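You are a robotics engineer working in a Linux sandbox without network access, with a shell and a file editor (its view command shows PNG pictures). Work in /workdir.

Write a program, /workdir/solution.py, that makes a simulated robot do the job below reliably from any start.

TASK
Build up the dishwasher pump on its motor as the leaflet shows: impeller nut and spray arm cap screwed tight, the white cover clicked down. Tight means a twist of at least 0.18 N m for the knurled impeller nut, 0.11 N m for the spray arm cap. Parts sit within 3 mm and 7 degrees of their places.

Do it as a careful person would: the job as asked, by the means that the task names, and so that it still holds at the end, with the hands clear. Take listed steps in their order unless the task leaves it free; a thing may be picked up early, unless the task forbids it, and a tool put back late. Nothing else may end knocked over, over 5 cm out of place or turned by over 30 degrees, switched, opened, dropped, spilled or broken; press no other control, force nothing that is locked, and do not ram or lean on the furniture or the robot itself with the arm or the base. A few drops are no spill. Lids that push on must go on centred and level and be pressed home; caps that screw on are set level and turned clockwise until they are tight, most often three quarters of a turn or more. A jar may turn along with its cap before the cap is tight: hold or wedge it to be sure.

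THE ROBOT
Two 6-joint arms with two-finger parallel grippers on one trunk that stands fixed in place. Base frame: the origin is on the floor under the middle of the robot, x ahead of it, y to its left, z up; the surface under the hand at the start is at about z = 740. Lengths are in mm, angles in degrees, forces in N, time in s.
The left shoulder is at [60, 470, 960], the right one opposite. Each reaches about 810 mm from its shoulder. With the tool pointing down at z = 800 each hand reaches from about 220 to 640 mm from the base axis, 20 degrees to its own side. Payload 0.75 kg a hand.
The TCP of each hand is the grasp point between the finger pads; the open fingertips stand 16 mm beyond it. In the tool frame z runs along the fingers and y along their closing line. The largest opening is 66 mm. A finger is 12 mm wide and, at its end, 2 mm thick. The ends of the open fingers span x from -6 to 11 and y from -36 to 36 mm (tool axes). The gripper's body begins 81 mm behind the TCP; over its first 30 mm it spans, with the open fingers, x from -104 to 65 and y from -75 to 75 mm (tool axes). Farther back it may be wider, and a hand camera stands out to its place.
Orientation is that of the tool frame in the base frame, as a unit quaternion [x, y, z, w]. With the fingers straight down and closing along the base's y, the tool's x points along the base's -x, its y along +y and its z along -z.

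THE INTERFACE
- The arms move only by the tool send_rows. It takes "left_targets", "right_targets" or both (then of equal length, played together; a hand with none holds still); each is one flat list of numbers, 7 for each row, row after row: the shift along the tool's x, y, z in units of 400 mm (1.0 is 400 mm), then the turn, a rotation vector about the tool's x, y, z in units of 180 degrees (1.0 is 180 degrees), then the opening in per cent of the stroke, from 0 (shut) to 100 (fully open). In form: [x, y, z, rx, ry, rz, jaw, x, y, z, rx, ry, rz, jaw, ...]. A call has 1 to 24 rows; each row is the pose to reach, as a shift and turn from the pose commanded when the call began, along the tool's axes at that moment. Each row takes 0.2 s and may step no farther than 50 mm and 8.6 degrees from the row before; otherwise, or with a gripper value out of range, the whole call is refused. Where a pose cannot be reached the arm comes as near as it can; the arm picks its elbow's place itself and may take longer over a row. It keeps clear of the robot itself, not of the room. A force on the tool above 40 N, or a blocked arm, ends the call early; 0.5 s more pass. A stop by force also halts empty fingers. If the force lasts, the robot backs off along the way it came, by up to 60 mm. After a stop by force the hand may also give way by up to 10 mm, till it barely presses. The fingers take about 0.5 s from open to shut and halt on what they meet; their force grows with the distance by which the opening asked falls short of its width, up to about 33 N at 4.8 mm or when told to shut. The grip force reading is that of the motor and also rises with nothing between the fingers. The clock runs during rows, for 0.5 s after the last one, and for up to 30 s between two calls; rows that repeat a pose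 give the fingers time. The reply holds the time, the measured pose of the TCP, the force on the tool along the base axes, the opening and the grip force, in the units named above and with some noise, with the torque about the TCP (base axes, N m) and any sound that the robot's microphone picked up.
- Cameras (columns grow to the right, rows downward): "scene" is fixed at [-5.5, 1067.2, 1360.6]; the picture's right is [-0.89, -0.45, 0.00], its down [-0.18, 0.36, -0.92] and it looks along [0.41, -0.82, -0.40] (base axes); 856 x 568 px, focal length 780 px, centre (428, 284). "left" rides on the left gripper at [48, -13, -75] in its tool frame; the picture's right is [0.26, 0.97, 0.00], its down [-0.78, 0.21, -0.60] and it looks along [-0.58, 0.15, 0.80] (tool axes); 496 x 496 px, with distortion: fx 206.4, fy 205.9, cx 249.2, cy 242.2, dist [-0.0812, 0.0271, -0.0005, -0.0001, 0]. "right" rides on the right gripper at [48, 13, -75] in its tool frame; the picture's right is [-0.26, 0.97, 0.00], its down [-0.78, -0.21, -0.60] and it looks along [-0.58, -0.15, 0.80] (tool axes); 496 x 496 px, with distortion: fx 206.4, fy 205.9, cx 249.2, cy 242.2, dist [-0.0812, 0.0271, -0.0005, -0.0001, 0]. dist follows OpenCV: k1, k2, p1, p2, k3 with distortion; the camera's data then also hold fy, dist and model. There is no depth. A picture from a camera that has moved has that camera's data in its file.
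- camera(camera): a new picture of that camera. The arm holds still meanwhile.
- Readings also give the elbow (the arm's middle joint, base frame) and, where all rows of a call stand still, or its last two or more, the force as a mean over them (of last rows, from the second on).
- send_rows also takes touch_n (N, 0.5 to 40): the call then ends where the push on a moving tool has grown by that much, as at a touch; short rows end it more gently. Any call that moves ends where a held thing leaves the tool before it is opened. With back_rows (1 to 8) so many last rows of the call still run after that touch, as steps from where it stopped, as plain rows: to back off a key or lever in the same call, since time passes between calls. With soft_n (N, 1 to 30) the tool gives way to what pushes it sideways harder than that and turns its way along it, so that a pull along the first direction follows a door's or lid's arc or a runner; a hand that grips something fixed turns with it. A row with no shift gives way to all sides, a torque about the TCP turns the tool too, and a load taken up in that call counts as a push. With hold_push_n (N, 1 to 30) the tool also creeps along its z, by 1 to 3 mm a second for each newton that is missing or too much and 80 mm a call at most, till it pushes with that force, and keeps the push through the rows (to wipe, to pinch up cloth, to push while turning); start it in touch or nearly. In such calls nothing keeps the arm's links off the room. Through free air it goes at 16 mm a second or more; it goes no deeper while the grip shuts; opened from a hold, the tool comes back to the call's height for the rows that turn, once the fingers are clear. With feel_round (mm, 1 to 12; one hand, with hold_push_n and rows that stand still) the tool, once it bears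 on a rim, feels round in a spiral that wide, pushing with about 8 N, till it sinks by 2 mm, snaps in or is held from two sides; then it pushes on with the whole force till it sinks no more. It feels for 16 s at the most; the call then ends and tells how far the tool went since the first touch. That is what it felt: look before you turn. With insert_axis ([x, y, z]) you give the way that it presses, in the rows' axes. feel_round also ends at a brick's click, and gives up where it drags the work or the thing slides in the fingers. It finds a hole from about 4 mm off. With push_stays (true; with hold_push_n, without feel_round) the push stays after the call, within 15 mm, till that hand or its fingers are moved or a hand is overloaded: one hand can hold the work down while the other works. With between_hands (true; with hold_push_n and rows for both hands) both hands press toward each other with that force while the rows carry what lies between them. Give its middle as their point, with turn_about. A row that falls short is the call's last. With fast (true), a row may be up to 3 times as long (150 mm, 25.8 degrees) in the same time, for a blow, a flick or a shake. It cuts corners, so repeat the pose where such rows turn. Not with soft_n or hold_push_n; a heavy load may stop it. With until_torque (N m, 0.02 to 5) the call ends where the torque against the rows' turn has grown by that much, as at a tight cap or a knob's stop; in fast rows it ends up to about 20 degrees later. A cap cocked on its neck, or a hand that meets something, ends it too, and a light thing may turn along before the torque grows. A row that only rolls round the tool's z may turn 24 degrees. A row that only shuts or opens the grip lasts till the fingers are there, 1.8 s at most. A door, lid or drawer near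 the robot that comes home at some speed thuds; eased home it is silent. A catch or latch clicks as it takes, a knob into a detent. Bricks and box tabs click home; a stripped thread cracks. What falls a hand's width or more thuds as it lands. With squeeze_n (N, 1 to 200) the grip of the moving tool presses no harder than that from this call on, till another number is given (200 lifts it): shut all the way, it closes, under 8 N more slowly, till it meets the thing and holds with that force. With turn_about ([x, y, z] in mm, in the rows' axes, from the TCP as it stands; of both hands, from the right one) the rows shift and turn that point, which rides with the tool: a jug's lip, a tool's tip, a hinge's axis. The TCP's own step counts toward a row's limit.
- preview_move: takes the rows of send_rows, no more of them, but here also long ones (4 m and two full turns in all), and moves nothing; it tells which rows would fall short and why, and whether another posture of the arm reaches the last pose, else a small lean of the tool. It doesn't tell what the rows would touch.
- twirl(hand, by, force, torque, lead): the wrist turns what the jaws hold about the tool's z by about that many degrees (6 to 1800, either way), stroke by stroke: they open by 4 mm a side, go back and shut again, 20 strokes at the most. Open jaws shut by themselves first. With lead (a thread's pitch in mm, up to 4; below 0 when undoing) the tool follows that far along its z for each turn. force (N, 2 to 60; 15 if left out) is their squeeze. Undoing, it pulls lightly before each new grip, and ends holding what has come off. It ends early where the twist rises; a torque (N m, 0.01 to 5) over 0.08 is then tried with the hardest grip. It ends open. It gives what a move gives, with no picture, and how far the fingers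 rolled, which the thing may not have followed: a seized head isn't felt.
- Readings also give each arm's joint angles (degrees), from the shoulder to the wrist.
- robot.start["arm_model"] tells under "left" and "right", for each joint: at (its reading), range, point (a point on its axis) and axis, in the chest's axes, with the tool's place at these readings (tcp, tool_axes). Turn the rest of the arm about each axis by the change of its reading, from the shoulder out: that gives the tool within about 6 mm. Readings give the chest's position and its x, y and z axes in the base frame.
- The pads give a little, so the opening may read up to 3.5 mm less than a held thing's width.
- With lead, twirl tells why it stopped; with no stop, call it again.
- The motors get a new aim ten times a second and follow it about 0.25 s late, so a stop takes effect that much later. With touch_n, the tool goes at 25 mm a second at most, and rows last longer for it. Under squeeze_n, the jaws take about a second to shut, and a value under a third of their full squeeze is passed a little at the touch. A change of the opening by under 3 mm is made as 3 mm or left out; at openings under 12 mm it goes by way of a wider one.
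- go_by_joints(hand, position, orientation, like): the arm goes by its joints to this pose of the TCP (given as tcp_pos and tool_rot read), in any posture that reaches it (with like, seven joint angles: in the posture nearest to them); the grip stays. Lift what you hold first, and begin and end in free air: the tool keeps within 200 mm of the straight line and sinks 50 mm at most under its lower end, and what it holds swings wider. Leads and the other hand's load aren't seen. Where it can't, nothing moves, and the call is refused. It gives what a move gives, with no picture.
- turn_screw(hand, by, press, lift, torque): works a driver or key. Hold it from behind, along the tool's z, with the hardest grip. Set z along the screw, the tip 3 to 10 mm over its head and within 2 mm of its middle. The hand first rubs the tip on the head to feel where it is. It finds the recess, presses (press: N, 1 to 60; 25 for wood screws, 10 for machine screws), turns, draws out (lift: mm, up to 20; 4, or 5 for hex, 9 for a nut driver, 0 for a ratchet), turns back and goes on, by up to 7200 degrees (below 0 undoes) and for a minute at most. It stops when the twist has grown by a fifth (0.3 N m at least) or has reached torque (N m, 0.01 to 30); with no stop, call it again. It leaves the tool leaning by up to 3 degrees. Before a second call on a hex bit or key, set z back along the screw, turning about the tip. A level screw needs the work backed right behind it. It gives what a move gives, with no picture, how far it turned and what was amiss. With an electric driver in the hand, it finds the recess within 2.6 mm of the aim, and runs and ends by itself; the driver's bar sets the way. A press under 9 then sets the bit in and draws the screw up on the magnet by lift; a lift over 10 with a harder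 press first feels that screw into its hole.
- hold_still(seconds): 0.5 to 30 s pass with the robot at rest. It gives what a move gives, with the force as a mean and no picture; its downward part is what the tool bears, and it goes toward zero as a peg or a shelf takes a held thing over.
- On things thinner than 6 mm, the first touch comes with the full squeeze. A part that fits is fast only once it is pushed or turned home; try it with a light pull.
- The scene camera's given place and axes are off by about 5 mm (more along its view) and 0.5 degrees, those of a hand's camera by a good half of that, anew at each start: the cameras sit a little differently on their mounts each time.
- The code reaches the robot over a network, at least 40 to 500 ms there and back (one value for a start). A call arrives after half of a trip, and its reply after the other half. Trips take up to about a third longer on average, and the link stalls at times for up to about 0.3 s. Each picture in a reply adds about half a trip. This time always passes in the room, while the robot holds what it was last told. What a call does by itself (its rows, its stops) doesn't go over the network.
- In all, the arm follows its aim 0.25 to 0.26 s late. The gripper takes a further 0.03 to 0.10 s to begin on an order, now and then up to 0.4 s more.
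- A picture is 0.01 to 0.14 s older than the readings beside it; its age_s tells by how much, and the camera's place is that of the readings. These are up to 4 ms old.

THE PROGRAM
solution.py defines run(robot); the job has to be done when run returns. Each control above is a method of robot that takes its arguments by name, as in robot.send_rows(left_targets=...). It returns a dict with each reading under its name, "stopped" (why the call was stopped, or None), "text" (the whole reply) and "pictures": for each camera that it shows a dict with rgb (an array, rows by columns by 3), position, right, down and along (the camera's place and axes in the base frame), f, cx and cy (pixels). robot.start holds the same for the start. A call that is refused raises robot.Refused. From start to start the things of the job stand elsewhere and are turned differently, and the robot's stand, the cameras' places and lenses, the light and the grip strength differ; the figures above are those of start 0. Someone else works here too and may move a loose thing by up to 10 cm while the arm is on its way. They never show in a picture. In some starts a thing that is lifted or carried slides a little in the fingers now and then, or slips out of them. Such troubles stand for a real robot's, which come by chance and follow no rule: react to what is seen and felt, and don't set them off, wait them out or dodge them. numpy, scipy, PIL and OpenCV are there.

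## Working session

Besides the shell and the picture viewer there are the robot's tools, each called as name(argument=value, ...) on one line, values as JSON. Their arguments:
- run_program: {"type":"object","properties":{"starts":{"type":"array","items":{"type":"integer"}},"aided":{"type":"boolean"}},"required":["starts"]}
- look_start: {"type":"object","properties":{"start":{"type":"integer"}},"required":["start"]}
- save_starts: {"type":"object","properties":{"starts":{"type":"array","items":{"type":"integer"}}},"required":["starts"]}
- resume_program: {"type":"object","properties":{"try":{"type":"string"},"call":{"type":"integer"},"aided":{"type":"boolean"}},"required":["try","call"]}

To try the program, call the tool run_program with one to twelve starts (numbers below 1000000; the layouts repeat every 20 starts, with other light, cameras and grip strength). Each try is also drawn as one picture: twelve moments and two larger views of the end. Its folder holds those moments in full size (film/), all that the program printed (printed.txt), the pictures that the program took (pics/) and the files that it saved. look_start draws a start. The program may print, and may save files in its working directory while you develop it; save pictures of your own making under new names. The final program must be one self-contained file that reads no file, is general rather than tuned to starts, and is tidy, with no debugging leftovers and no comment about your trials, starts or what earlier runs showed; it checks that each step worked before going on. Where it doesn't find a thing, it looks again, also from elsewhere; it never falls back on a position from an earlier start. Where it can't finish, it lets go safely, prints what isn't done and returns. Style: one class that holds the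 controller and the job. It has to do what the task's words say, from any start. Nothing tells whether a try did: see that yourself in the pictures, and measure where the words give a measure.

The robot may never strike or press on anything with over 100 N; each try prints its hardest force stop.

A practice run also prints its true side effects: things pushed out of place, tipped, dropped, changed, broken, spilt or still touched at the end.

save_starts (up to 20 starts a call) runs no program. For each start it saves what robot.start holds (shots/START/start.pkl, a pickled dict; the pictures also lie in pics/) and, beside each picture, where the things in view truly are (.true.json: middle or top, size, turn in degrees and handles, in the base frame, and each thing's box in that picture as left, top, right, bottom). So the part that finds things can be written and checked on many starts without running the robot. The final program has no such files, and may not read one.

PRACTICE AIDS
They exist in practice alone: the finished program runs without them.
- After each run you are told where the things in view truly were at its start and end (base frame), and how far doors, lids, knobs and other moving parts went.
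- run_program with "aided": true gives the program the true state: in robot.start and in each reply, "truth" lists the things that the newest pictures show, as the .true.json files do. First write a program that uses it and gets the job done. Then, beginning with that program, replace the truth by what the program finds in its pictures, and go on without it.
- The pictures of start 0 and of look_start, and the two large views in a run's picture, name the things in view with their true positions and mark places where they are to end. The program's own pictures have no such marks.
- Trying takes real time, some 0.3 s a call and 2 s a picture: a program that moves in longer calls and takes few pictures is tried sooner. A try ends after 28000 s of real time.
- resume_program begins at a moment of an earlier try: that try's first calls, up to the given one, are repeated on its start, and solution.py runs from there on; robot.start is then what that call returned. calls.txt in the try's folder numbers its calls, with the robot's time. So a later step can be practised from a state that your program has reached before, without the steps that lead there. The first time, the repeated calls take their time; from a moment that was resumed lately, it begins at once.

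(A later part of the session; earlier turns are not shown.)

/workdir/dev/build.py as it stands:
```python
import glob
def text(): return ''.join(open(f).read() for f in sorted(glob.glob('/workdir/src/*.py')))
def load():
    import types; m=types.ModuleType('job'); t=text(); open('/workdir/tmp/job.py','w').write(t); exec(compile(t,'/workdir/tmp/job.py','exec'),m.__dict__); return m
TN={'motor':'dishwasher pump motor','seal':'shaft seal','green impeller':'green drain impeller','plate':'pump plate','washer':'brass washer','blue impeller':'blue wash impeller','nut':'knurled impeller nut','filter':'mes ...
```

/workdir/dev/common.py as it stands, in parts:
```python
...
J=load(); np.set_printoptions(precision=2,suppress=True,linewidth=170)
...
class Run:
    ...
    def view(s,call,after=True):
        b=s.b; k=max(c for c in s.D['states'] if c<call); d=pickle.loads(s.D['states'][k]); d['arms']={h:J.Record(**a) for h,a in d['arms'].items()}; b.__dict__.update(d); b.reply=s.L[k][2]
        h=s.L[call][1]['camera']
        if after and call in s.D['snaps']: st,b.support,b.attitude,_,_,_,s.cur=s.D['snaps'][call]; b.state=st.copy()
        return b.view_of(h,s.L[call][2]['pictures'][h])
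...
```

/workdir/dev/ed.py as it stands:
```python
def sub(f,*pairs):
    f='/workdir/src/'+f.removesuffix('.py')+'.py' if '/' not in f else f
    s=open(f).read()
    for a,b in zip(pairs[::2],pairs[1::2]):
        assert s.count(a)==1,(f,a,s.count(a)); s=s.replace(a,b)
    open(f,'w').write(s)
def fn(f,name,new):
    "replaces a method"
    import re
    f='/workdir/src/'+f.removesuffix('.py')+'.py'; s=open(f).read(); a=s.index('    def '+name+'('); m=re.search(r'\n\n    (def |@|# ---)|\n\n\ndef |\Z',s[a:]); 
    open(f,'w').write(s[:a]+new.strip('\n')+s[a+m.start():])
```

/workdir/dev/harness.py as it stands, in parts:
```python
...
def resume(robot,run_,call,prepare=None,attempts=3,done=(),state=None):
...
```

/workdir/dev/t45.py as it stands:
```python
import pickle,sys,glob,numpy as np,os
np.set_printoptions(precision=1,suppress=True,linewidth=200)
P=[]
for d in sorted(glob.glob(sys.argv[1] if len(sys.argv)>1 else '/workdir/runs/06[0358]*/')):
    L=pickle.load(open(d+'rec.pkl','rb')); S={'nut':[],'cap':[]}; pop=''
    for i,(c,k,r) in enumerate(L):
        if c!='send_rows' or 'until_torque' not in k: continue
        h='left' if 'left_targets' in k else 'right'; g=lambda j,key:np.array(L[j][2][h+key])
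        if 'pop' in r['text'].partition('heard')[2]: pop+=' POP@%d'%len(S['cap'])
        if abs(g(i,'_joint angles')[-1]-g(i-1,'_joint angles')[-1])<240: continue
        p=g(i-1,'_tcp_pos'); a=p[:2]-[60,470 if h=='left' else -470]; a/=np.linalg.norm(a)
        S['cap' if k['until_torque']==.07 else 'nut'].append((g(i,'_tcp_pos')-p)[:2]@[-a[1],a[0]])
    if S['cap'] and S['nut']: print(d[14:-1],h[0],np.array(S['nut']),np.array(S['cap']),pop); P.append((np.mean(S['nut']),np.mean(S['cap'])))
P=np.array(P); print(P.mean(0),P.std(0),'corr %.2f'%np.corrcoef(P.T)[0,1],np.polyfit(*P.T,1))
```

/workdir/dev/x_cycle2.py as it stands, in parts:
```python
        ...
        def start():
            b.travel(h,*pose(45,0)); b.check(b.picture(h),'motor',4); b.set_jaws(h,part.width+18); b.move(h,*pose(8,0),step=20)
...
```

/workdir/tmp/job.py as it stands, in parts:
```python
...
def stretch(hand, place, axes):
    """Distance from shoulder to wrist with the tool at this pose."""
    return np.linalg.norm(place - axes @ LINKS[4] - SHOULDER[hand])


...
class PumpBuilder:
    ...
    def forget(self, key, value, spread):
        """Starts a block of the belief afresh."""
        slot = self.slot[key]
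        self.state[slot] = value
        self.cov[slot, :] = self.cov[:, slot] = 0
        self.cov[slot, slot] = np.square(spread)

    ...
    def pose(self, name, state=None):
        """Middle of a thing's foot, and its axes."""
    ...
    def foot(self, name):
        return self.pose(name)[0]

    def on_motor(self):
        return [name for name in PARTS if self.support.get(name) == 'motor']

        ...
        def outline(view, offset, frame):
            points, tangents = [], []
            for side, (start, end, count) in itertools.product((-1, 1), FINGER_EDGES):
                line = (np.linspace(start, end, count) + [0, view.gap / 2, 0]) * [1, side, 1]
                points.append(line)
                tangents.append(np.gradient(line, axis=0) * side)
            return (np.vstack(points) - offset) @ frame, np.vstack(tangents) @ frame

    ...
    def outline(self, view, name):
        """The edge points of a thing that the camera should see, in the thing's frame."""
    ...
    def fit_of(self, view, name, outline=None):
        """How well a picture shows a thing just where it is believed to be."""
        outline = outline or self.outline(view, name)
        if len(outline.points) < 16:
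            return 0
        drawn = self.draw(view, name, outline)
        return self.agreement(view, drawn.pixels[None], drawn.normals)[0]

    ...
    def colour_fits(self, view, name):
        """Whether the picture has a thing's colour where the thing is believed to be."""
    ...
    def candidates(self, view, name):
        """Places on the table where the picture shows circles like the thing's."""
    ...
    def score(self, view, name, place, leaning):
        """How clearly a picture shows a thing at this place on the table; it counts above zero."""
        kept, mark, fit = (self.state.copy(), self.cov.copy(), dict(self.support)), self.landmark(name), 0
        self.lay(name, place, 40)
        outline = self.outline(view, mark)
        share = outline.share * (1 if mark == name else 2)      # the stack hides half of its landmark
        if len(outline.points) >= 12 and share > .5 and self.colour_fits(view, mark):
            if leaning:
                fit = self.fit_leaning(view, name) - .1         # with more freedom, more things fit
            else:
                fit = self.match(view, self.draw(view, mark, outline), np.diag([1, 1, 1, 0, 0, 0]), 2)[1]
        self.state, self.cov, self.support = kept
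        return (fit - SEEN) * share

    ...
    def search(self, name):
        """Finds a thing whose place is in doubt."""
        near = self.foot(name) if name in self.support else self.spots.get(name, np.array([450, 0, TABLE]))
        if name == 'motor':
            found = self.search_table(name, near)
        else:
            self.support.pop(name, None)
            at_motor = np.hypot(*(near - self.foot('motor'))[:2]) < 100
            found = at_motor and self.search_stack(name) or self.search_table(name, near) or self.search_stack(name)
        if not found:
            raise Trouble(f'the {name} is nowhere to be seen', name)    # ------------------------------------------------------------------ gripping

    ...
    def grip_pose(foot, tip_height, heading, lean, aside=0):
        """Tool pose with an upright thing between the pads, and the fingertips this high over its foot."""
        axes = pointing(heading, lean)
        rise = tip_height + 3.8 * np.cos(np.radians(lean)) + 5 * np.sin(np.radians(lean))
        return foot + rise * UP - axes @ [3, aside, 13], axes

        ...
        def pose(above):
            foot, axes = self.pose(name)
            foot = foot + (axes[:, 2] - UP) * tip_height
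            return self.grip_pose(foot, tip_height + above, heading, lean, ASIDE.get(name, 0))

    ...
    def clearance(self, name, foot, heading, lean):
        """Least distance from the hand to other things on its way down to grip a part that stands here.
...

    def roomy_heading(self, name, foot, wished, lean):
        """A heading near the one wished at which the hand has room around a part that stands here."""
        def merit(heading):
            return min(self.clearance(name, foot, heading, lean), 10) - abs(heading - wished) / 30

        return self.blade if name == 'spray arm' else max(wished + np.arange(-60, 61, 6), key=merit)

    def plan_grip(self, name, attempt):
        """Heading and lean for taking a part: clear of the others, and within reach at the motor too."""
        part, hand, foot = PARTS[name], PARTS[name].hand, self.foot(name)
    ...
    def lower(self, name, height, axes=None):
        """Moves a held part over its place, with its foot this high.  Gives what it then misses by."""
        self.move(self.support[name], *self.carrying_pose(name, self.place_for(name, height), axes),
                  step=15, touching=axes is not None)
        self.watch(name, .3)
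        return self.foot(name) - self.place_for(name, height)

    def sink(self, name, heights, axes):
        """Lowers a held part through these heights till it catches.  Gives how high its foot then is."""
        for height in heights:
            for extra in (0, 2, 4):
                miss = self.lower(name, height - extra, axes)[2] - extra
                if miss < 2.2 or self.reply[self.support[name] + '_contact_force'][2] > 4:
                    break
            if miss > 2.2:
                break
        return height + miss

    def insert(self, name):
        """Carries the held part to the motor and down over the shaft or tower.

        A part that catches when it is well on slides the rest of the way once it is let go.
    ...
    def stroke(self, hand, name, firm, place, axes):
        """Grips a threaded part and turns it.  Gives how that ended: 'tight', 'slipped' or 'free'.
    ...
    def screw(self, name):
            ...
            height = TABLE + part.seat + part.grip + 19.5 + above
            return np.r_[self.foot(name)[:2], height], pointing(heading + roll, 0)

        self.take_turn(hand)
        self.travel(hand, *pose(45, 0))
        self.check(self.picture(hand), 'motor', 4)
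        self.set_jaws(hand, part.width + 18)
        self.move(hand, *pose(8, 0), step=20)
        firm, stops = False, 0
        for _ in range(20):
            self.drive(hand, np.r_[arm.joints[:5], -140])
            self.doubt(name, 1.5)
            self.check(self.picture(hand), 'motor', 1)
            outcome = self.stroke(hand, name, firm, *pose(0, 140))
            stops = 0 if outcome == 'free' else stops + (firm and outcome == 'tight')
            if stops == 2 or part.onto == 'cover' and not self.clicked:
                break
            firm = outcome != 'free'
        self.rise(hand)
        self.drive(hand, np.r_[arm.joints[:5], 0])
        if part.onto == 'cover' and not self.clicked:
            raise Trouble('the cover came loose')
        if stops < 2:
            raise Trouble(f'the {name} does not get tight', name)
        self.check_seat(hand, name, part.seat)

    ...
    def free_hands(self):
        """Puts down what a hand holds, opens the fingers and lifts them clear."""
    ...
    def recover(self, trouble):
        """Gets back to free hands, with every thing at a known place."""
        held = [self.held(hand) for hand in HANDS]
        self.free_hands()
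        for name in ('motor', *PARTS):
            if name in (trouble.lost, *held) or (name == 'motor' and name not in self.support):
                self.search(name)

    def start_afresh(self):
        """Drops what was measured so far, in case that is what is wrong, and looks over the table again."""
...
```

```bash
cd /workdir; cat src/b_model.py; cat dev/common.py; cat dev/ed.py; cat dev/stub.py; cd dev; python3 t45.py '/workdir/runs/070*/' | tail -20;  python3 t45.py '/workdir/runs/068*/' | tail -20
```

```text
class PumpBuilder:
    """The robot's controller and the job."""

    def __init__(self, robot):
        self.robot = robot
        self.reply = robot.start
        # The belief: a block of errors for each arm, then place and tilt of each thing.
        sizes = [(hand, len(ARM_SPREAD)) for hand in HANDS] + [(name, 5) for name in SHAPES]
        ends = np.cumsum([size for _, size in sizes])
        self.slot = {key: np.arange(end - size, end) for (key, size), end in zip(sizes, ends)}
        self.state = np.zeros(ends[-1])
        self.cov = np.eye(ends[-1])
        self.support = {}           # what carries each known thing: 'table', 'motor' or a hand
        self.attitude = {}          # of a held thing, in the tool frame
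        self.spots = {}             # where each part was last seen lying
        self.trays = {}             # middle and axes of each hand's tray
        self.stand = np.zeros(3)    # where the motor was brought to
        self.blade = 0              # heading of the spray arm
        self.done = []              # the parts that are in place
        self.clicked = False        # whether the cover is heard to be home
        self.arms = {}
        for hand in HANDS:
            self.forget(hand, 0, ARM_SPREAD)
            (place, axes), picture = self.reading(hand), robot.start['pictures'][hand]
            lens_place, lens_axes = self.lens_reading(picture)
            mount = (axes.T @ (lens_place - place), axes.T @ lens_axes)
            self.arms[hand] = Record(given_mount=mount, mount=mount, gains=1, jaw=100., last_view=None,
                                     trim=np.zeros((2, 6)), off_axis=.5, joints=self.joints(hand, place, axes))
            self.arms[hand].gains = self.colour_gains(self.view_of(hand, picture))

    # ------------------------------------------------------------------ kinematics

    @staticmethod
    def chain(hand, joints):
        """Tool pose at these joint angles, and its derivative (shift, then turn)."""
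        place, axes, hinges, pivots = SHOULDER[hand], np.eye(3), [], []
        for angle, axis, link in zip(joints, JOINT_AXES, LINKS):
            hinges.append(axes[:, axis])
            pivots.append(place)
            axes = axes @ turn(np.eye(3)[axis] * angle)
            place = place + axes @ link
        return place, axes, np.c_[np.radians(np.cross(hinges, place - np.array(pivots))), hinges].T

    def solve(self, forward, hand, place, axes, joints, calm=0):
        """Joint angles near the given ones at which forward() gives the pose.

        calm keeps the forearm from rolling far where the wrist is nearly straight.
        """
        weight, calm = np.array([1, 1, 1, 3, 3, 3]), calm * np.eye(6)[3]
        for _ in range(8):
            at, frame = forward(hand, joints)[:2]
            slope = self.chain(hand, joints)[2] * weight[:, None]
            miss = np.r_[place - at, turn_of(axes @ frame.T)] * weight
            step = np.linalg.solve(slope.T @ slope + np.diag(calm + .05), slope.T @ miss - calm * joints)
            joints = joints + step / max(1, np.abs(step).max() / 20)
            if np.abs(step).max() < .005:
                break
        return joints

    def reading(self, hand):
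        return (np.array(self.reply[hand + '_tcp_pos'], float),
                Rotation.from_quat(self.reply[hand + '_tool_rot']).as_matrix())

    @staticmethod
    def lens_reading(picture):
        left, _, right = np.linalg.svd(np.c_[picture['right'], picture['down'], picture['along']])
        return np.array(picture['position'], float), left @ right

    def joints(self, hand, place, axes):
        """The arm's angles as read, refined by the more finely read pose."""
        sign = -SIDE[hand]
        read = np.delete(self.reply[hand + '_joint angles'], 2) * [sign, 1, 1, sign, 1, sign]
        return self.solve(self.chain, hand, place, axes, read)

    def tool(self, hand, joints=None, state=None):
        """Where the tool truly is when its joints read like this."""
        error = (self.state if state is None else state)[self.slot[hand]]
        joints = self.arms[hand].joints if joints is None else joints
        place, axes, _ = self.chain(hand, joints + error[:6])
        base = turn([error[9], error[10], 0])
        place = SHOULDER[hand] + error[6:9] + base @ (place - SHOULDER[hand])
        axes = base @ axes
        return place + axes @ error[14:17], axes @ turn(error[11:14])

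    # ------------------------------------------------------------------ belief

    def forget(self, key, value, spread):
        """Starts a block of the belief afresh."""
        slot = self.slot[key]
        self.state[slot] = value
        self.cov[slot, :] = self.cov[:, slot] = 0
        self.cov[slot, slot] = np.square(spread)

    def loosen(self, key, spread):
        self.cov[self.slot[key], self.slot[key]] += np.square(spread)

    def pose(self, name, state=None):
        """Middle of a thing's foot, and its axes."""
        state = self.state if state is None else state
        own = state[self.slot[name]]
        place, axes, support = own[:3], turn([own[3], own[4], 0]), self.support[name]
        if support in HANDS:
            origin, frame = self.tool(support, state=state)
            frame = frame @ self.attitude[name]
            return origin + frame @ place, frame @ axes
        if name == 'spray arm':
            axes = axes @ turn([0, 0, self.blade])
        return place + (state[self.slot['motor']][:3] if support == 'motor' else 0), axes

    def foot(self, name):
        return self.pose(name)[0]

    def on_motor(self):
        return [name for name in PARTS if self.support.get(name) == 'motor']

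    def landmark(self, name):
        """What shows best where a thing is: the motor is hidden once the filter is on."""
        return 'filter' if name == 'motor' and 'filter' in self.on_motor() else name

    def beyond_rim(self, points):
        """How far outside the nearest tray each point lies; below zero it is in the tray."""
        return np.min([(np.abs((points[..., :2] - middle) @ axes) - TRAY_SPAN).max(-1)
                       for middle, axes in self.trays.values()], 0)

    def lay(self, name, place, spread):
        """Notes a thing as standing loose near this place, on a tray or on the table."""
        self.support[name] = 'table'
        on_tray = name in PARTS and (PARTS[name].hand not in self.trays or self.beyond_rim(place) < 0)
        height, tilt = (.01, .1) if name == 'motor' else (1.5, 1) if self.spots else (1.2, .1)
        self.forget(name, [place[0], place[1], TRAY if on_tray else TABLE, 0, 0],
                    [spread, spread, height, tilt, tilt])

    def set_on_motor(self, name, height):
        self.support[name] = 'motor'
        self.forget(name, [0, 0, height, 0, 0], [.5, .5, .5, .3, .3])

import sys; sys.path[:0]=['/workdir/dev','/workdir/tools']
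from build import *; from logv import *; import time, types, cv2
J=load(); np.set_printoptions(precision=2,suppress=True,linewidth=170)
def survey(s):
    P=rec(f'017_start{s}'); S=pickle.load(open(f'/workdir/runs/017_start{s}/rec.pkl','rb'))[0][2]
    b=J.PumpBuilder(types.SimpleNamespace(start=S)); V=[]; T={}
    for p in P:
        b.reply=p['last']; V.append(b.view_of(p['hand'],p))
        for t in p['truth'] or []: T[(t['name'],tuple(t['centre']))]=t
    for h in J.HANDS: b.calibrate_mount([v for v in V if v.hand==h][:3])
    G={n:[np.r_[t['centre'][:2],t['foot_top_z'][0],t['yaw']] for t in T.values() if t['name']==TN[n]] for n in TN}
    return b,V,G
def overlay(b,v,names,scale=2,poses=None):
    im=cv2.resize(np.clip(v.image,0,255).astype(np.uint8),None,fx=scale,fy=scale,interpolation=cv2.INTER_CUBIC)
    for n in names:
        o=b.outline(v,n)
        if len(o.points):
            for u in b.draw(v,n,o).pixels: cv2.circle(im,tuple((((u+.5)*scale-.5)*16).astype(int)),12,(255,0,255),-1,cv2.LINE_AA,4)
    return im
def crop(b,v,n,size=300,marks=True,pose=None,pad=1.15):
    o=b.outline(v,n)
    if len(o.points)<3: return np.zeros((size,size,3),np.uint8)
    uv=b.draw(v,n,o).pixels; lo=uv.min(0);hi=uv.max(0);c=(lo+hi)/2;s=max(hi-lo)/2*pad+5; k=size/(2*s); org=c-s
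    M=np.array([[1/k,0,org[0]-.5+.5/k],[0,1/k,org[1]-.5+.5/k]])
    im=cv2.warpAffine(np.clip(v.image,0,255).astype(np.uint8),M,(size,size),flags=cv2.INTER_CUBIC|cv2.WARP_INVERSE_MAP)
    if J.SHAPES[n].colour=='black': im=((im/255.)**.6*255).astype(np.uint8)
    if marks:
        for u in uv: cv2.circle(im,tuple((((u-org+.5)*k-.5)*16).astype(int)),14,(255,0,255),-1,cv2.LINE_AA,4)
    return im[::-1,::-1]
class Run:
    def __init__(s,run):
        s.L=pickle.load(open(f'/workdir/runs/{run}/rec.pkl','rb')); s.D=pickle.load(open(f'/workdir/runs/{run}/dbg.pkl','rb'))
        s.b=J.PumpBuilder.__new__(J.PumpBuilder)
    def view(s,call,after=True):
        b=s.b; k=max(c for c in s.D['states'] if c<call); d=pickle.loads(s.D['states'][k]); d['arms']={h:J.Record(**a) for h,a in d['arms'].items()}; b.__dict__.update(d); b.reply=s.L[k][2]
        h=s.L[call][1]['camera']
        if after and call in s.D['snaps']: st,b.support,b.attitude,_,_,_,s.cur=s.D['snaps'][call]; b.state=st.copy()
        return b.view_of(h,s.L[call][2]['pictures'][h])
    def truth(s,call,n): return [t for t in s.L[call][2].get('truth') or [] if t['name']==TN[n]]
def sub(f,*pairs):
    f='/workdir/src/'+f.removesuffix('.py')+'.py' if '/' not in f else f
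    s=open(f).read()
    for a,b in zip(pairs[::2],pairs[1::2]):
        assert s.count(a)==1,(f,a,s.count(a)); s=s.replace(a,b)
    open(f,'w').write(s)
def fn(f,name,new):
    "replaces a method"
    import re
    f='/workdir/src/'+f.removesuffix('.py')+'.py'; s=open(f).read(); a=s.index('    def '+name+'('); m=re.search(r'\n\n    (def |@|# ---)|\n\n\ndef |\Z',s[a:]); 
    open(f,'w').write(s[:a]+new.strip('\n')+s[a+m.start():])
import sys; sys.path.insert(0,'/workdir/dev'); import harness
harness.J.ATTEMPTS=5
from harness import run
070_start140 r [ 1.7  1.8  0.3  0.9  1.3 -0.3  1.4] [-0.   0.6  0.1] 
070_start154 l [0.3 2.  1.6 0.6 1.4 0.9 1.2] [0.2 2.5 1.1 0.8] 
070_start159 l [1.8 1.3 0.2 1.  0.9 1.  0.8] [0.5 0.9 1.6] 
070_start160 r [0.1 0.6 0.9 1.  1.4 0.8 1.1] [0.1 0.4 1.4] 
070_start161 l [1.  0.6 0.4 0.4 0.7 0.4 1.3] [-0.   0.8  1.3] 
070_start162 r [ 0.4 -0.2  1.1 -0.2  1.3  0.1  1.1] [-0.1  0.6  1.8]  POP@1
070_start164 l [ 0.6 -0.5  1.5  1.6  1.4  0.8 -1. ] [-0.   0.5  1.9  1.2  0.9  1.1  1.7  1.   0.4  0.5  0.7  0.5  1.2  1.2  0.7 -0.4  0.9  1.4  0.5  0.5  1.1  1.1  0.5  0.3  0.8  0.8  0.5  1.4  0.9  1.2  0.2  1.5  1.4  0.3  0.5  0.1  0.8  0.9 -0.1
  0.7  0.6  0.6  1.4  0.8  1.3  0.9  0.8  0.7  1.4  1.4  1.3  1.  -0.4  0.4  0.   0.   0.8  0.3 -0.1  0.6  0.5  1.6  0.2  0.7  0.1  1.   0.5  0.7  0.8  0.4  1.5  0.6 -0.1  0.8  0.9  0.3 -0.2  0.2
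  1.   1.9  0.9  0.6  0.9  1.6  1.1  0.6  0.2  1.   1.3  0.9  1.4] 
070_start165 r [-0.5 -0.6  0.2 -0.5  0.3 -0.2  1.1] [-0.3  0.5  0.8 -0.5] 
070_start166 l [-0.9  0.1  0.2  0.9 -1.3  1.   0.7] [-0.8 -0.2 -0.2] 
070_start167 l [ 1.9 -0.   1.1  1.1  1.   1.1  1.2] [0.1 1.4 0.7] 
070_start168 l [-1.3 -0.4  0.4  0.3  0.7  1.6  1.8] [0.2 0.7 1.2 3.6] 
[0.7 0.6] [0.4 0.5] corr 0.52 [0.7 0.2]
068_start150 r [-0.1  0.3 -0.7  0.6  0.5  0.7  1.4] [ 0.1 -0.7 -0.4 -0.5] 
068_start151 r [0.8 1.1 2.3 1.2 2.7 1.9 2.5] [0.8 1.  1. ] 
068_start152 r [-0.6 -1.1  0.3 -0.2 -0.1 -1.2  0.9] [-0.5 -0.4  0.8] 
068_start153 r [-0.4 -0.8  0.3  0.5  0.1  1.3 -0.2] [-0.7 -0.3 -0.8  1.3] 
068_start154 l [1.7 1.4 1.2 2.5 2.6 1.9 1.8] [1.2 1.5 1.7 1.9]  POP@1
068_start155 l [-0.3 -0.3 -0.2  1.1  0.1  0.1  0.3] [-0.1  0.5  0.9] 
068_start156 l [1.7 0.7 0.2 1.3 2.7 2.6 1. ] [1.  1.  1.4] 
068_start157 r [-0.1  0.4  1.6  1.7  0.2  1.3  1.5] [1.4 0.6 1.2] 
068_start158 r [-0.9  0.2 -0.1 -0.6  1.1 -0.1 -0.2] [0.1 1.3 2.1 3.3] 
068_start159 l [1.  1.9 1.8 2.6 2.9 2.2 2.3] [1.1 1.5 1.2 2.5]  POP@3
068_start160 r [1.  1.8 2.5 0.9 1.2 1.1 1.1] [0.4 1.5 1.1 1.7] 
068_start163 l [1.8 1.3 2.3 0.8 1.6 2.1 1.9] [0.9 1.5 1.2 2.4] 
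[1.  0.9] [0.8 0.7] corr 0.65 [0.6 0.4]
```

```bash
cd /workdir; awk '/screw cap/{f=1} f' runs/070_start164/trace.txt | grep -v shut | head -30 | cut -c1-190; echo; grep -n "pick cap" -A16 runs/070_start164/trace.txt | head -24 | cut -c1-160; for s in 160 161 165 168; do echo == $s; awk '/screw cap/{f=1} f' runs/070_start$s/trace.txt | grep -v shut | head -16 | cut -c1-130; done
```

```text
[794] screw cap
[804]   -0.1 0.1 173.1 t0.0 (2 2 173 t0) .68 m.70 g66.0 Fz-2
[810]   0.2 0.0 171.6 t0.8 (2 2 173 t0) .63 m.74 g57.2 Fz-1
[815]    stroke 288 T [0.06, 0.01, 0.04] F [-0.4, -0.5, 1.2] [ -1.5   0.8 185.7] gap 38.4 off 0.9 yaw -3.0
[819]   0.4 -0.2 171.6 t0.5 (0 0 173 t0) .59 m.45 g57.6 Fz1
[824]    stroke 287 T [-0.11, -0.05, 0.01] F [-3.2, 3.6, 0.0] [  0.1   0.5 185.5] gap 39.6 off 0.2 yaw 71.0
[828]   0.5 -0.3 170.7 t0.8 (0 0 172 t0) .60 m.51 g57.6 Fz-0
[834]    stroke 287 T [0.0, 0.0, 0.03] F [2.1, -2.2, 2.3] [  1.1   0.5 185.8] gap 38.4 off 0.0 yaw 148.0
[838]   0.8 -0.6 169.5 t0.5 (1 0 170 t0) .60 m.67 g57.6 Fz-1
[844]    stroke 288 T [0.08, 0.03, 0.03] F [1.1, -1.5, 1.1] [  0.8   0.6 188.3] gap 39.8 off 0.1 yaw -138.0
[848]   0.6 -0.8 169.2 t0.6 (0 0 170 t0) .62 m.49 g57.6 Fz0
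[875]    stroke 288 T [-0.04, -0.03, 0.03] F [-1.7, 1.0, 0.1] [  0.5   0.6 185.6] gap 38.4 off 0.2 yaw -63.0
[879]   0.8 -0.8 167.8 t0.4 (1 0 168 t0) .64 m.72 g57.6 Fz-1
[885]    stroke 288 T [-0.01, -0.03, 0.05] F [-0.5, 0.6, 0.4] [  1.3   0.6 183.4] gap 39.6 off 0.3 yaw 13.0
[889]   0.6 -0.8 167.8 t0.4 (0 0 168 t0) .64 m.50 g57.6 Fz1
[896]    stroke 287 T [-0.08, -0.02, 0.05] F [0.8, -1.4, 4.2] [  1.6   0.1 185.4] gap 38.4 off 0.4 yaw 88.0
[900]   0.7 -0.8 167.8 t0.7 (0 0 168 t0) .63 m.62 g57.6 Fz1
[914]    stroke 288 T [-0.12, -0.06, -0.01] F [-3.7, 3.8, -0.6] [  1.4   0.7 183.4] gap 39.8 off 0.6 yaw 163.0
[918]   0.6 -0.8 167.8 t0.5 (0 0 168 t0) .64 m.51 g57.8 Fz-0
[924]    stroke 288 T [-0.01, 0.03, 0.03] F [-0.1, -0.7, 3.2] [  0.9   0.1 185.3] gap 38.6 off 0.8 yaw -122.0
[928]   0.7 -0.8 167.8 t0.2 (1 0 168 t0) .64 m.51 g57.6 Fz-1
[937]    stroke 287 T [-0.03, 0.0, 0.06] F [0.6, 1.1, 2.8] [  0.9  -0.1 184.1] gap 38.6 off 0.6 yaw -32.0
[941]   0.6 -0.9 168.0 t0.2 (1 0 168 t0) .66 m.54 g57.6 Fz-1
[947]    stroke 287 T [-0.08, -0.02, 0.05] F [-1.6, 0.8, -0.5] [  1.    0.9 185. ] gap 38.4 off 0.3 yaw 56.0
[951]   0.6 -0.9 168.0 t0.2 (0 0 168 t0) .63 m.52 g57.6 Fz-0
[959]    stroke 288 T [0.06, 0.02, 0.05] F [0.7, -1.5, 3.6] [  1.1   0.2 184. ] gap 39.6 off 0.6 yaw 136.0
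[963]   0.6 -0.8 167.7 t0.6 (0 0 168 t0) .66 m.59 g57.6 Fz1
[972]    stroke 287 T [0.0, 0.05, 0.04] F [1.7, -1.9, 2.8] [  1.4   0.4 186.8] gap 38.6 off 0.7 yaw -151.0
[976]   0.7 -0.9 167.8 t0.7 (1 0 168 t0) .62 m.51 g57.6 Fz1
[983]   STOP stopped in row 23 (left hand): the torque grew by the amount asked; the commanded pose is now the measured one []

220:[753] pick cap 0
221-[753] close_on right head 44 lean 18
222-[758]   16.7 -179.8 3.4 t0.0 (17 -179 4 t0) .73 m.00 g66.0 Fz1
223-[763]   16.6 -179.9 3.4 t0.0 (17 -179 4 t0) .66 m.00 g60.0 Fz1
224-[768]    shut 38.2 tool miss [1.3 0.4 0.5] F [-0.9, 0.2, 0.0]
225-[771]   15.1 -181.7 37.8 t0.3 (16 -181 38 t0) .67 m.00 g38.2 Fz-2
226-[778]   0.0 -0.0 194.2 t0.6 (1 1 194 t1) .54 m.77 g38.0 Fz-1 SHIFT[-0.3 -0.4 -2.3]0.11>0.52
227-[780]   0.3 0.0 182.7 t0.1 (1 1 182 t0) .54 m.75 g38.0 Fz1 ->186
228-[782]   0.4 0.5 178.3 t0.0 (1 1 178 t0) .55 m.74 g38.0 Fz2 ->180
229-[784]   -0.5 -0.7 173.0 t0.3 (1 0 173 t0) .49 m.72 g38.2 Fz-2 ->175
230-[786]   0.3 0.4 173.2 t0.4 (2 2 173 t0) .48 m.71 g38.0 Fz6 ->174
231-[791] check_seat right cap 173.5
232-[794]   -0.1 -0.1 173.2 t0.0 (2 2 173 t0) .61 m.76 g66.0 Fz-0
233-[794] screw cap
234-[804]   -0.1 0.1 173.1 t0.0 (2 2 173 t0) .68 m.70 g66.0 Fz-2
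235-[810]   0.2 0.0 171.6 t0.8 (2 2 173 t0) .63 m.74 g57.2 Fz-1
236-[813]    shut 38.4 tool miss [-0.7 -0.7  0.9] F [-0.1, 0.7, 0.1]
== 160
[918] screw cap
[920]   -0.1 -0.4 173.2 t0.0 (0 0 173 t0) .71 m.73 g66.0 Fz-2
[926]   0.1 -0.5 172.3 t0.5 (0 0 173 t0) .57 m.76 g56.8 Fz0
[931]    stroke 287 T [0.12, -0.08, 0.03] F [-0.2, -0.6, 0.0] [  0.5  -1.2 183.3] gap 38.6 off 0.2 yaw 10.0
[935]   0.3 -0.3 170.9 t0.1 (0 0 171 t0) .56 m.76 g57.5 Fz-0
[945]    stroke 288 T [-0.02, 0.07, 0.04] F [0.0, -1.0, -0.2] [  0.3  -1.8 181.7] gap 38.6 off -0.0 yaw 99.0
[949]   0.3 -0.1 169.5 t0.4 (0 0 170 t0) .53 m.75 g57.5 Fz-1
[961]    stroke 287 T [-0.03, 0.07, -0.01] F [2.9, 3.4, 2.3] [  1.1   0.4 185.1] gap 39.3 off -0.3 yaw 179.0
[965]   0.5 -0.3 168.0 t0.5 (0 0 168 t0) .61 m.75 g57.3 Fz0
[971]   STOP stopped in row 22 (right hand): the torque grew by the amount asked; the commanded pose is now the measured on []
[971]    stroke 233 T [-0.03, 0.04, -0.02] F [0.5, 2.0, 1.2] [ -1.4   0.5 184.9] gap 39.1 off -0.3 yaw -54.0
[975]   0.5 -0.2 166.8 t0.4 (0 0 167 t0) .61 m.75 g57.5 Fz-0
[982]   STOP stopped in row 8 (right hand): the torque grew by the amount asked; the commanded pose is now the measured one []
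[982]    stroke 11 T [0.02, 0.0, -0.07] F [-0.8, -0.7, 1.8] [  2.1  -0.7 190.7] gap 38.4 off -0.3 yaw -64.0
[984]   STOP stopped in row 3 (right hand): the torque grew by the amount asked; the commanded pose is now the measured one []
[984]    stroke 0 T [0.07, 0.06, 0.06] F [-0.4, -0.4, 0.1] [  2.1  -0.7 190.8] gap 38.4 off -0.3 yaw -64.0
== 161
[805] screw cap
[814]   0.2 -0.1 173.0 t0.1 (0 0 173 t0) .71 m.77 g65.9 Fz-2
[820]   0.4 -0.1 172.7 t0.4 (0 0 173 t0) .67 m.78 g57.9 Fz1
[829]    stroke 288 T [0.02, -0.03, 0.04] F [-0.5, -2.0, -0.9] [  0.3   0.4 187.3] gap 38.4 off 0.5 yaw -5.0
[833]   0.4 -0.3 171.6 t0.4 (0 0 171 t0) .65 m.79 g57.4 Fz1
[838]    stroke 288 T [0.13, 0.05, 0.0] F [0.0, 0.0, 3.0] [  0.8  -0.1 185.1] gap 39.7 off 0.4 yaw 69.0
[842]   0.4 -0.5 170.2 t0.3 (0 0 170 t0) .66 m.79 g57.8 Fz1
[851]   STOP stopped in row 23 (left hand): the torque grew by the amount asked; the commanded pose is now the measured one []
[851]    stroke 250 T [0.05, -0.01, -0.07] F [-0.2, 0.1, 1.0] [  0.8  -0.  182.9] gap 38.6 off 0.2 yaw -177.0
[855]   0.3 -0.7 168.8 t0.4 (0 0 168 t0) .69 m.76 g57.4 Fz1
[863]    stroke 48 T [0.1, 0.17, -0.02] F [-0.1, 0.9, 9.5] [  0.3  -0.2 188.9] gap 38.2 off 0.2 yaw 138.0
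[867]   0.3 -0.7 168.7 t0.0 (0 0 168 t0) .71 m.75 g57.3 Fz1
[881]   STOP stopped in row 19 (left hand): the torque grew by the amount asked; the commanded pose is now the measured one []
[881]    stroke 199 T [0.04, 0.01, -0.01] F [0.8, -0.4, -0.1] [  0.5   0.4 187.5] gap 38.7 off 0.2 yaw -68.0
[885]   0.4 -0.7 167.6 t0.2 (0 0 167 t0) .71 m.75 g57.4 Fz-1
[894]   STOP stopped in row 8 (left hand): the torque grew by the amount asked; the commanded pose is now the measured one []
== 165
[797] screw cap
[799]   -0.4 -0.3 173.2 t0.1 (0 0 173 t0) .70 m.73 g66.0 Fz-2
[805]   -0.2 -0.3 172.2 t0.1 (0 0 173 t0) .64 m.75 g57.4 Fz-2
[811]    stroke 287 T [-0.01, -0.1, -0.01] F [-0.2, -1.6, 0.6] [  0.4   0.2 187.2] gap 38.4 off -0.2 yaw 16.0
[815]   -0.1 0.1 170.8 t0.1 (0 0 172 t0) .62 m.76 g57.4 Fz0
[821]    stroke 287 T [-0.02, -0.06, 0.01] F [0.6, 0.0, 0.6] [  0.3   0.8 187.6] gap 39.7 off -0.5 yaw 90.0
[825]   0.1 0.0 169.4 t0.4 (0 0 170 t0) .62 m.76 g57.7 Fz-0
[830]    stroke 288 T [-0.03, 0.1, 0.04] F [0.8, 3.1, 3.1] [  0.6   1.2 185.3] gap 38.4 off -0.5 yaw 166.0
[834]   0.3 0.2 167.9 t0.7 (0 0 168 t0) .66 m.76 g57.4 Fz0
[840]   STOP stopped in row 22 (right hand): the torque grew by the amount asked; the commanded pose is now the measured on []
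[840]    stroke 253 T [0.03, -0.06, -0.05] F [-1.7, -1.4, -0.9] [  1.2  -0.6 187.3] gap 39.1 off -0.6 yaw -68.0
[844]   0.4 0.1 166.8 t0.7 (0 0 167 t0) .68 m.74 g58.0 Fz-0
[851]   STOP stopped in row 3 (right hand): the torque grew by the amount asked; the commanded pose is now the measured one []
[851]    stroke 3 T [0.12, -0.12, -0.2] F [-1.6, -2.3, 0.3] [  0.7   0.6 190.9] gap 38.8 off -0.6 yaw -70.0
[853]    stroke 5 T [0.17, 0.0, 0.24] F [-0.8, -2.7, -1.7] [  0.6   0.5 190.9] gap 38.8 off -0.6 yaw -75.0
[857]   0.3 0.2 166.7 t0.7 (0 0 167 t0) .65 m.76 g57.7 Fz0
== 168
[777] screw cap
[786]   -0.3 -0.1 173.0 t0.0 (0 -1 173 t0) .65 m.74 g66.1 Fz-1
[792]   -0.2 -0.3 171.8 t0.5 (0 -1 173 t0) .63 m.79 g57.0 Fz-1
[798]    stroke 287 T [-0.04, -0.05, 0.01] F [-1.8, 0.5, 0.1] [ -0.1  -0.7 187.5] gap 38.4 off -0.1 yaw -10.0
[802]   0.0 -0.4 170.9 t0.4 (0 0 171 t0) .66 m.78 g57.4 Fz-0
[807]    stroke 287 T [-0.04, -0.04, 0.04] F [0.7, -1.2, 0.5] [  0.4  -0.7 185.4] gap 39.5 off -0.2 yaw 66.0
[811]   0.1 -0.5 169.4 t0.4 (0 0 170 t0) .68 m.76 g57.8 Fz-1
[817]    stroke 287 T [-0.08, -0.01, 0.02] F [0.3, -2.3, 1.4] [  0.9  -0.7 185.6] gap 38.4 off -0.2 yaw 141.0
[821]   0.2 -0.7 167.9 t0.1 (0 0 168 t0) .69 m.77 g57.4 Fz-1
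[832]   STOP stopped in row 22 (left hand): the torque grew by the amount asked; the commanded pose is now the measured one []
[832]    stroke 243 T [-0.06, -0.07, 0.01] F [-1.1, 2.3, -0.6] [  3.    1.  185.2] gap 38.8 off -0.1 yaw -82.0
[836]   0.1 -0.6 166.9 t0.3 (0 0 167 t0) .72 m.77 g57.8 Fz-0
[845]   STOP stopped in row 5 (left hand): the torque grew by the amount asked; the commanded pose is now the measured one []
[845]    stroke 8 T [-0.01, -0.04, -0.01] F [0.7, -1.5, 0.3] [  0.2  -0.4 189.5] gap 37.6 off -0.1 yaw -90.0
[847]    stroke 5 T [0.15, 0.09, 0.21] F [-1.0, -0.3, 0.7] [  0.2  -0.5 189.4] gap 37.6 off -0.1 yaw -95.0
[851]   0.0 -0.6 166.8 t0.3 (0 0 167 t0) .69 m.79 g57.8 Fz1
```

```bash
cd /workdir; cp -r src tmp/src_070; cd dev; cat > /tmp/e1.py <<'EOF'
from ed import *
fn('e_job','sink','''
    def sink(self, name, heights, axes):
        """Lowers a held part through these heights till it catches.  Gives how high its foot then is."""
        for height in heights:
            if self.foot(name)[2] < TABLE + height + .5:
                continue
            for extra in (0, 2, 4):
                miss = self.lower(name, height - extra, axes)[2] - extra
                if miss < 2.2 or self.reply[self.support[name] + '_contact_force'][2] > 4:
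                    break
            if miss > 2.2:
                break
        return self.foot(name)[2] - TABLE
''')
sub('e_job','''        firm, stops = False, 0
''','''        firm, stops, idle = False, 0, 0
''','''            outcome = self.stroke(hand, name, firm, *pose(0, 140))
            stops = 0 if outcome == 'free' else stops + (firm and outcome == 'tight')
            if stops == 2 or part.onto == 'cover' and not self.clicked:
                break
            firm = outcome != 'free'
''','''            outcome = self.stroke(hand, name, firm, *pose(0, 140))
            stops = 0 if outcome == 'free' else stops + (firm and outcome == 'tight')
            idle = idle + 1 if outcome == 'free' and self.foot(name)[2] < TABLE + part.seat + 2 else 0
            if idle > 3 and part.onto == 'cover':
                self.clicked = False    # the cap is down and turns on, so the cover turns along
            if stops == 2 or part.onto == 'cover' and not self.clicked:
                break
            firm = outcome != 'free' or idle == 3
''')
fn('e_job','roomy_heading','''
    def roomy_heading(self, name, foot, wished, lean):
        """A heading near the one wished, within reach, at which the hand has room around a part that stands here."""
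        def merit(heading):
            too_far = stretch(PARTS[name].hand, *self.grip_pose(foot, PARTS[name].grip, heading, lean)) - REACH - 9
            return min(self.clearance(name, foot, heading, lean), 10) - abs(heading - wished) / 30 - max(too_far, 0)

        return self.blade if name == 'spray arm' else max(wished + np.arange(-60, 61, 6), key=merit)
''')
sub('e_job','''        self.free_hands()
        for hand in HANDS:
            self.forget(hand, self.state[self.slot[hand]], ARM_SPREAD)
''','''        self.free_hands()
        if 'motor' in self.support:
            self.middle = self.foot('motor')
        for hand in HANDS:
            self.forget(hand, self.state[self.slot[hand]], ARM_SPREAD)
''')
sub('d_motion','''self.spots.get(name, np.array([450, 0, TABLE]))''','''self.spots.get(name, self.middle)''')
sub('b_model','''        self.blade = 0              # heading''','''        self.middle = np.array([400, 0, TABLE])     # where a search begins if nothing better is known
        self.blade = 0              # heading''')
EOF
PYTHONPATH=. python3 /tmp/e1.py; cd ..; awk 'length>120' src/*.py; grep -n "" runs/070_start169/trace.txt | sed -n '/pick nut/,$p' | head -50 | cut -c1-170
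```

```text
88:[329] pick nut 0
89:[329] close_on left head -35 lean 20
90:[334]   259.9 147.7 4.4 t0.0 (260 148 4 t0) .71 m.00 g65.9 Fz1
91:[339]   260.0 147.5 4.4 t0.0 (260 148 4 t0) .65 m.00 g44.9 Fz1
92:[343]    shut 25.0 tool miss [ 0.  -0.1 -0.2] F [1.7, -0.1, 0.1]
93:[346]   258.6 148.2 39.2 t0.3 (259 148 38 t0) .65 m.00 g25.0 Fz-2
94:[351]   STOP stopped (left hand): the held thing left the tool; the commanded pose is now the measured one ['heard: thud']
95:[351] TROUBLE stopped (left hand): the held thing left the tool; the commanded pose is now the measured one
96:[356] search nut
97:[363]   72.3 27.9 0.0 t0.0 (72 29 0 t0) .73 m.74 g65.5 Fz-2
98:[363] found 72.3 27.9 0.0 t0.0 (72 29 0 t0)
99:[363] pick nut 1
100:[363] close_on left head -159 lean 40
101:[369]   72.9 28.9 0.8 t0.6 (72 29 0 t0) .47 m.61 g65.5 Fz0
102:[375]   73.4 29.4 0.9 t0.8 (72 29 0 t0) .45 m.47 g44.9 Fz30
103:[380] TROUBLE a move was refused: it found no way there; nothing moved
104:[383] survey
105:[420] search motor
106:[452] TROUBLE the motor is nowhere to be seen
107:[452] search motor
108:[485] TROUBLE the motor is nowhere to be seen
109:[485] search motor
110:[517] TROUBLE the motor is nowhere to be seen
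```

```bash
cd /workdir/dev; export OMP_NUM_THREADS=1; cat > t46.py <<'EOF'
from common import *
R=Run('070_start169'); v=R.view(363); b=R.b
f=b.foot('nut'); m=b.foot('motor'); print(f,m)
x,y,_=m-f; w=np.degrees(np.arctan2(y,x))
for lean in (40,30,20,10):
    print('lean',lean,'chosen',b.roomy_heading('nut',f,w,lean))
    print('  ',[(int(h),round(b.clearance('nut',f,h,lean),1),int(J.stretch('left',*b.grip_pose(f,2,h,lean)))) for h in w+np.arange(-24,61,12)])
for c in range(384,452):
    if R.L[c][0]=='camera':
        v=R.view(c,after=False); b=R.b; b.support.pop('motor',None)
        C=b.candidates(v,'motor'); d=np.linalg.norm(C-m[:2],axis=1) if len(C) else [999]
        k=int(np.argmin(d))
        if d[k]<30:
            sc=b.score(v,'motor',C[k],False); b.lay('motor',C[k],40); o=b.outline(v,'motor')
            print(c,v.hand,k,round(d[k]),'score %.2f share %.2f'%(sc,o.share),b.colour_fits(v,'motor'),'fit %.2f'%b.fit_of(v,'motor'))
        else: print(c,v.hand,'no candidate')
EOF
python3 t46.py
```

```text
[409.52 -23.36 740.02] [337.25 -51.27 740.  ]
lean 40 chosen -134.8870885221167
   [(-182, np.float64(-3.7), 697), (-170, np.float64(1.3), 676), (-158, np.float64(6.2), 652), (-146, np.float64(1.3), 626), (-134, np.float64(-3.7), 598), (-122, np.float64(-8.6), 570), (-110, np.float64(-12.8), 543), (-98, np.float64(-17.0), 518)]
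lean 30 chosen -134.8870885221167
   [(-182, np.float64(-3.8), 674), (-170, np.float64(1.2), 657), (-158, np.float64(6.0), 638), (-146, np.float64(1.2), 617), (-134, np.float64(-3.8), 596), (-122, np.float64(-8.7), 574), (-110, np.float64(-12.9), 554), (-98, np.float64(-20.3), 535)]
lean 20 chosen -134.8870885221167
   [(-182, np.float64(-3.9), 650), (-170, np.float64(1.2), 638), (-158, np.float64(6.0), 625), (-146, np.float64(1.2), 611), (-134, np.float64(-3.9), 596), (-122, np.float64(-8.8), 582), (-110, np.float64(-15.5), 568), (-98, np.float64(-23.6), 556)]
lean 10 chosen -134.8870885221167
   [(-182, np.float64(-6.4), 626), (-170, np.float64(-1.0), 620), (-158, np.float64(-3.5), 613), (-146, np.float64(-1.0), 606), (-134, np.float64(-6.4), 599), (-122, np.float64(-14.2), 592), (-110, np.float64(-19.2), 586), (-98, np.float64(-26.8), 580)]
394 right 0 1 score -0.14 share 0.50 True fit 0.64
397 right no candidate
401 right no candidate
404 right no candidate
409 left no candidate
412 left no candidate
416 left no candidate
419 left no candidate
425 left 0 3 score -0.08 share 0.28 True fit 0.66
427 left 0 2 score -0.13 share 0.48 True fit 0.60
430 left no candidate
433 left no candidate
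436 left no candidate
438 left no candidate
442 left no candidate
446 left no candidate
449 left no candidate
```

```bash
cd /workdir/dev; cat > /tmp/e2.py <<'EOF'
from ed import *
sub('c_vision','''        share = outline.share * (1 if mark == name else 2)      # the stack hides half of its landmark
''','''        half_hidden = name == 'motor' and 'plate' in self.on_motor()
        share = outline.share * (2 if half_hidden else 1)
''')
EOF
PYTHONPATH=. python3 /tmp/e2.py; export OMP_NUM_THREADS=1; python3 t46.py | grep score; cd ..; sed -n '875,881p' runs/070_start164/calls.txt | cut -c1-150; sed -n '352,364p' runs/070_start169/calls.txt | cut -c1-150
```

```text
394 right 0 1 score 0.41 share 0.50 True fit 0.64
425 left 0 3 score 0.25 share 0.28 True fit 0.66
427 left 0 2 score 0.41 share 0.48 True fit 0.60
875 1016.4 s send_rows
876 1017.4 s go_by_joints
877 1018.7 s send_rows
878 1023.3 s go_by_joints
879 1023.6 s camera
880 1024.8 s go_by_joints
881 1025.8 s go_by_joints
352 307.8 s go_by_joints
353 308.6 s go_by_joints
354 309.6 s send_rows
355 310.5 s go_by_joints
356 311.3 s go_by_joints
357 312.1 s go_by_joints
358 313.6 s send_rows
359 314.8 s go_by_joints
360 314.9 s camera
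361 316.0 s go_by_joints
362 316.9 s go_by_joints
363 317.1 s camera
364 318.6 s go_by_joints
```

```bash
cd /workdir; cat > solution.py <<'EOF'
import sys; sys.path.insert(0,'/workdir/dev'); import harness, numpy as np
def prep(b): b.middle=np.array([400,0,740.])
def run(robot):
    if robot.start['clock']>800: harness.resume(robot,'070_start164',877,prep,attempts=3)
    else: harness.resume(robot,'070_start169',362,prep,attempts=4,done=['filter','cover','lower ring','spray arm','upper ring','cap'])
EOF
```

```text
(no output)
```

resume_program(try="070_start169", call=362, aided=true)

```text
start 169: the program ran to its end; ended at 450 s after 129 calls; force stops 1, the hardest at 40 N; side effects: none; picture: runs/071_start169/film.png
truly, at the start (base frame, mm): dishwasher pump motor middle [505.0, -94.0, 801.0], turned 87.0 degrees; shaft seal middle [365.0, 66.0, 748.0], turned -90.0 degrees; green drain impeller middle [391.0, 154.0, 758.0], turned -71.0 degrees; pump plate middle [381.0, 269.0, 750.0], turned 31.0 degrees; brass washer middle [435.0, 65.0, 748.0], turned -90.0 degrees; blue wash impeller middle [520.0, 95.0, 754.0], turned -90.0 degrees; mesh filter middle [552.0, 258.0, 766.0], turned 40.0 degrees; red bearing ring middle [435.0, -293.0, 748.0], turned -88.0 degrees; red bearing ring middle [407.0, -404.0, 748.0], turned 163.0 degrees; spray arm middle [471.0, -477.0, 753.0], turned 2.0 degrees; knurled impeller nut middle [600.0, 94.0, 750.0], turned -90.0 degrees; pump cover middle [546.0, -330.0, 795.0], turned -88.0 degrees; spray arm cap middle [357.0, -335.0, 757.0], turned -88.0 degrees; wide pump tray middle [481.0, 180.0, 746.0], turned -90.0 degrees; spray arm tray middle [468.0, -392.0, 746.0], turned -88.0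 degrees
truly, at the end (base frame, mm): dishwasher pump motor middle [340.0, -53.0, 801.0], turned 39.0 degrees; pump plate middle [341.0, -53.0, 816.0], turned 1.0 degrees; brass washer middle [340.0, -54.0, 828.0], turned -106.0 degrees; blue wash impeller middle [340.0, -54.0, 842.0], turned -113.0 degrees; mesh filter middle [552.0, 258.0, 766.0], turned 40.0 degrees; red bearing ring middle [435.0, -293.0, 748.0], turned -88.0 degrees; red bearing ring middle [407.0, -404.0, 748.0], turned 163.0 degrees; spray arm middle [471.0, -477.0, 753.0], turned 2.0 degrees; knurled impeller nut middle [412.0, -25.0, 746.0], turned -156.0 degrees; pump cover middle [546.0, -330.0, 795.0], turned -88.0 degrees; spray arm cap middle [357.0, -335.0, 757.0], turned -88.0 degrees; spray arm tray middle [468.0, -392.0, 746.0], turned -88.0 degrees; wide pump tray middle [481.0, 180.0, 746.0], turned -90.0 degrees; nylon bearing ring middle [605.0, 555.0, 744.0], turned -90.0 degrees; swivel spout middle [700.0, 455.0, 792.0], turned -90.0 degrees; nylon bearing ring middle [605.0, 630.0, 744.0], turned -90.0 degrees
385 nut: a move was refused: it found no way there; nothing moved
400 nut: a move was refused: it found no way there; nothing moved
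463 nut: stopped (left hand): the force on the tool passed its limit at 40 N (the readings are from after the stop); the commanded pose is now the measured one
477 nut: a move was refused: it found no way there; nothing moved
Giving up: the nut could not be fitted
Not done: nut, filter, cover, lower ring, spray arm, upper ring, cap
calls 489 clock 449.9 cpu 17
```

resume_program(try="070_start164", call=877, aided=true)

```text
start 164: the program ran to its end; ended at 1272 s after 181 calls; force stops 0; side effects: none; picture: runs/072_start164/film.png
truly, at the start (base frame, mm): dishwasher pump motor middle [585.0, 112.0, 801.0], turned -6.0 degrees; shaft seal middle [416.0, 272.0, 748.0], turned -90.0 degrees; green drain impeller middle [427.0, 352.0, 758.0], turned -90.0 degrees; pump plate middle [455.0, 493.0, 750.0], turned 69.0 degrees; brass washer middle [486.0, 272.0, 748.0], turned -90.0 degrees; blue wash impeller middle [571.0, 301.0, 754.0], turned -90.0 degrees; mesh filter middle [629.0, 460.0, 766.0], turned 161.0 degrees; red bearing ring middle [493.0, -86.0, 748.0], turned -88.0 degrees; red bearing ring middle [495.0, -161.0, 748.0], turned -88.0 degrees; spray arm middle [528.0, -270.0, 753.0], turned 2.0 degrees; knurled impeller nut middle [651.0, 301.0, 750.0], turned -90.0 degrees; pump cover middle [604.0, -123.0, 795.0], turned -88.0 degrees; spray arm cap middle [414.0, -128.0, 757.0], turned -88.0 degrees; wide pump tray middle [532.0, 386.0, 746.0], turned -90.0 degrees; spray arm tray middle [526.0, -185.0, 746.0], turned -88.0 degrees
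truly, at the end (base frame, mm): dishwasher pump motor middle [397.0, 51.0, 801.0], turned 49.0 degrees; pump plate middle [398.0, 51.0, 816.0], turned 4.0 degrees; mesh filter middle [398.0, 52.0, 809.0], turned 107.0 degrees; red bearing ring middle [397.0, 51.0, 902.0], turned 138.0 degrees; spray arm middle [398.0, 51.0, 889.0], turned -131.0 degrees; pump cover middle [397.0, 51.0, 865.0], turned 143.0 degrees; spray arm cap middle [397.0, 51.0, 920.0], turned 121.0 degrees; wide pump tray middle [532.0, 386.0, 746.0], turned -90.0 degrees; ginger tin middle [485.0, -635.0, 778.0], turned -95.0 degrees; nutmeg tin middle [565.0, -635.0, 778.0], turned -84.0 degrees; spray arm tray middle [526.0, -185.0, 746.0], turned -88.0 degrees
932 cap: the cover came loose
The pump is built up.
calls 1059 clock 1271.6 cpu 8
```

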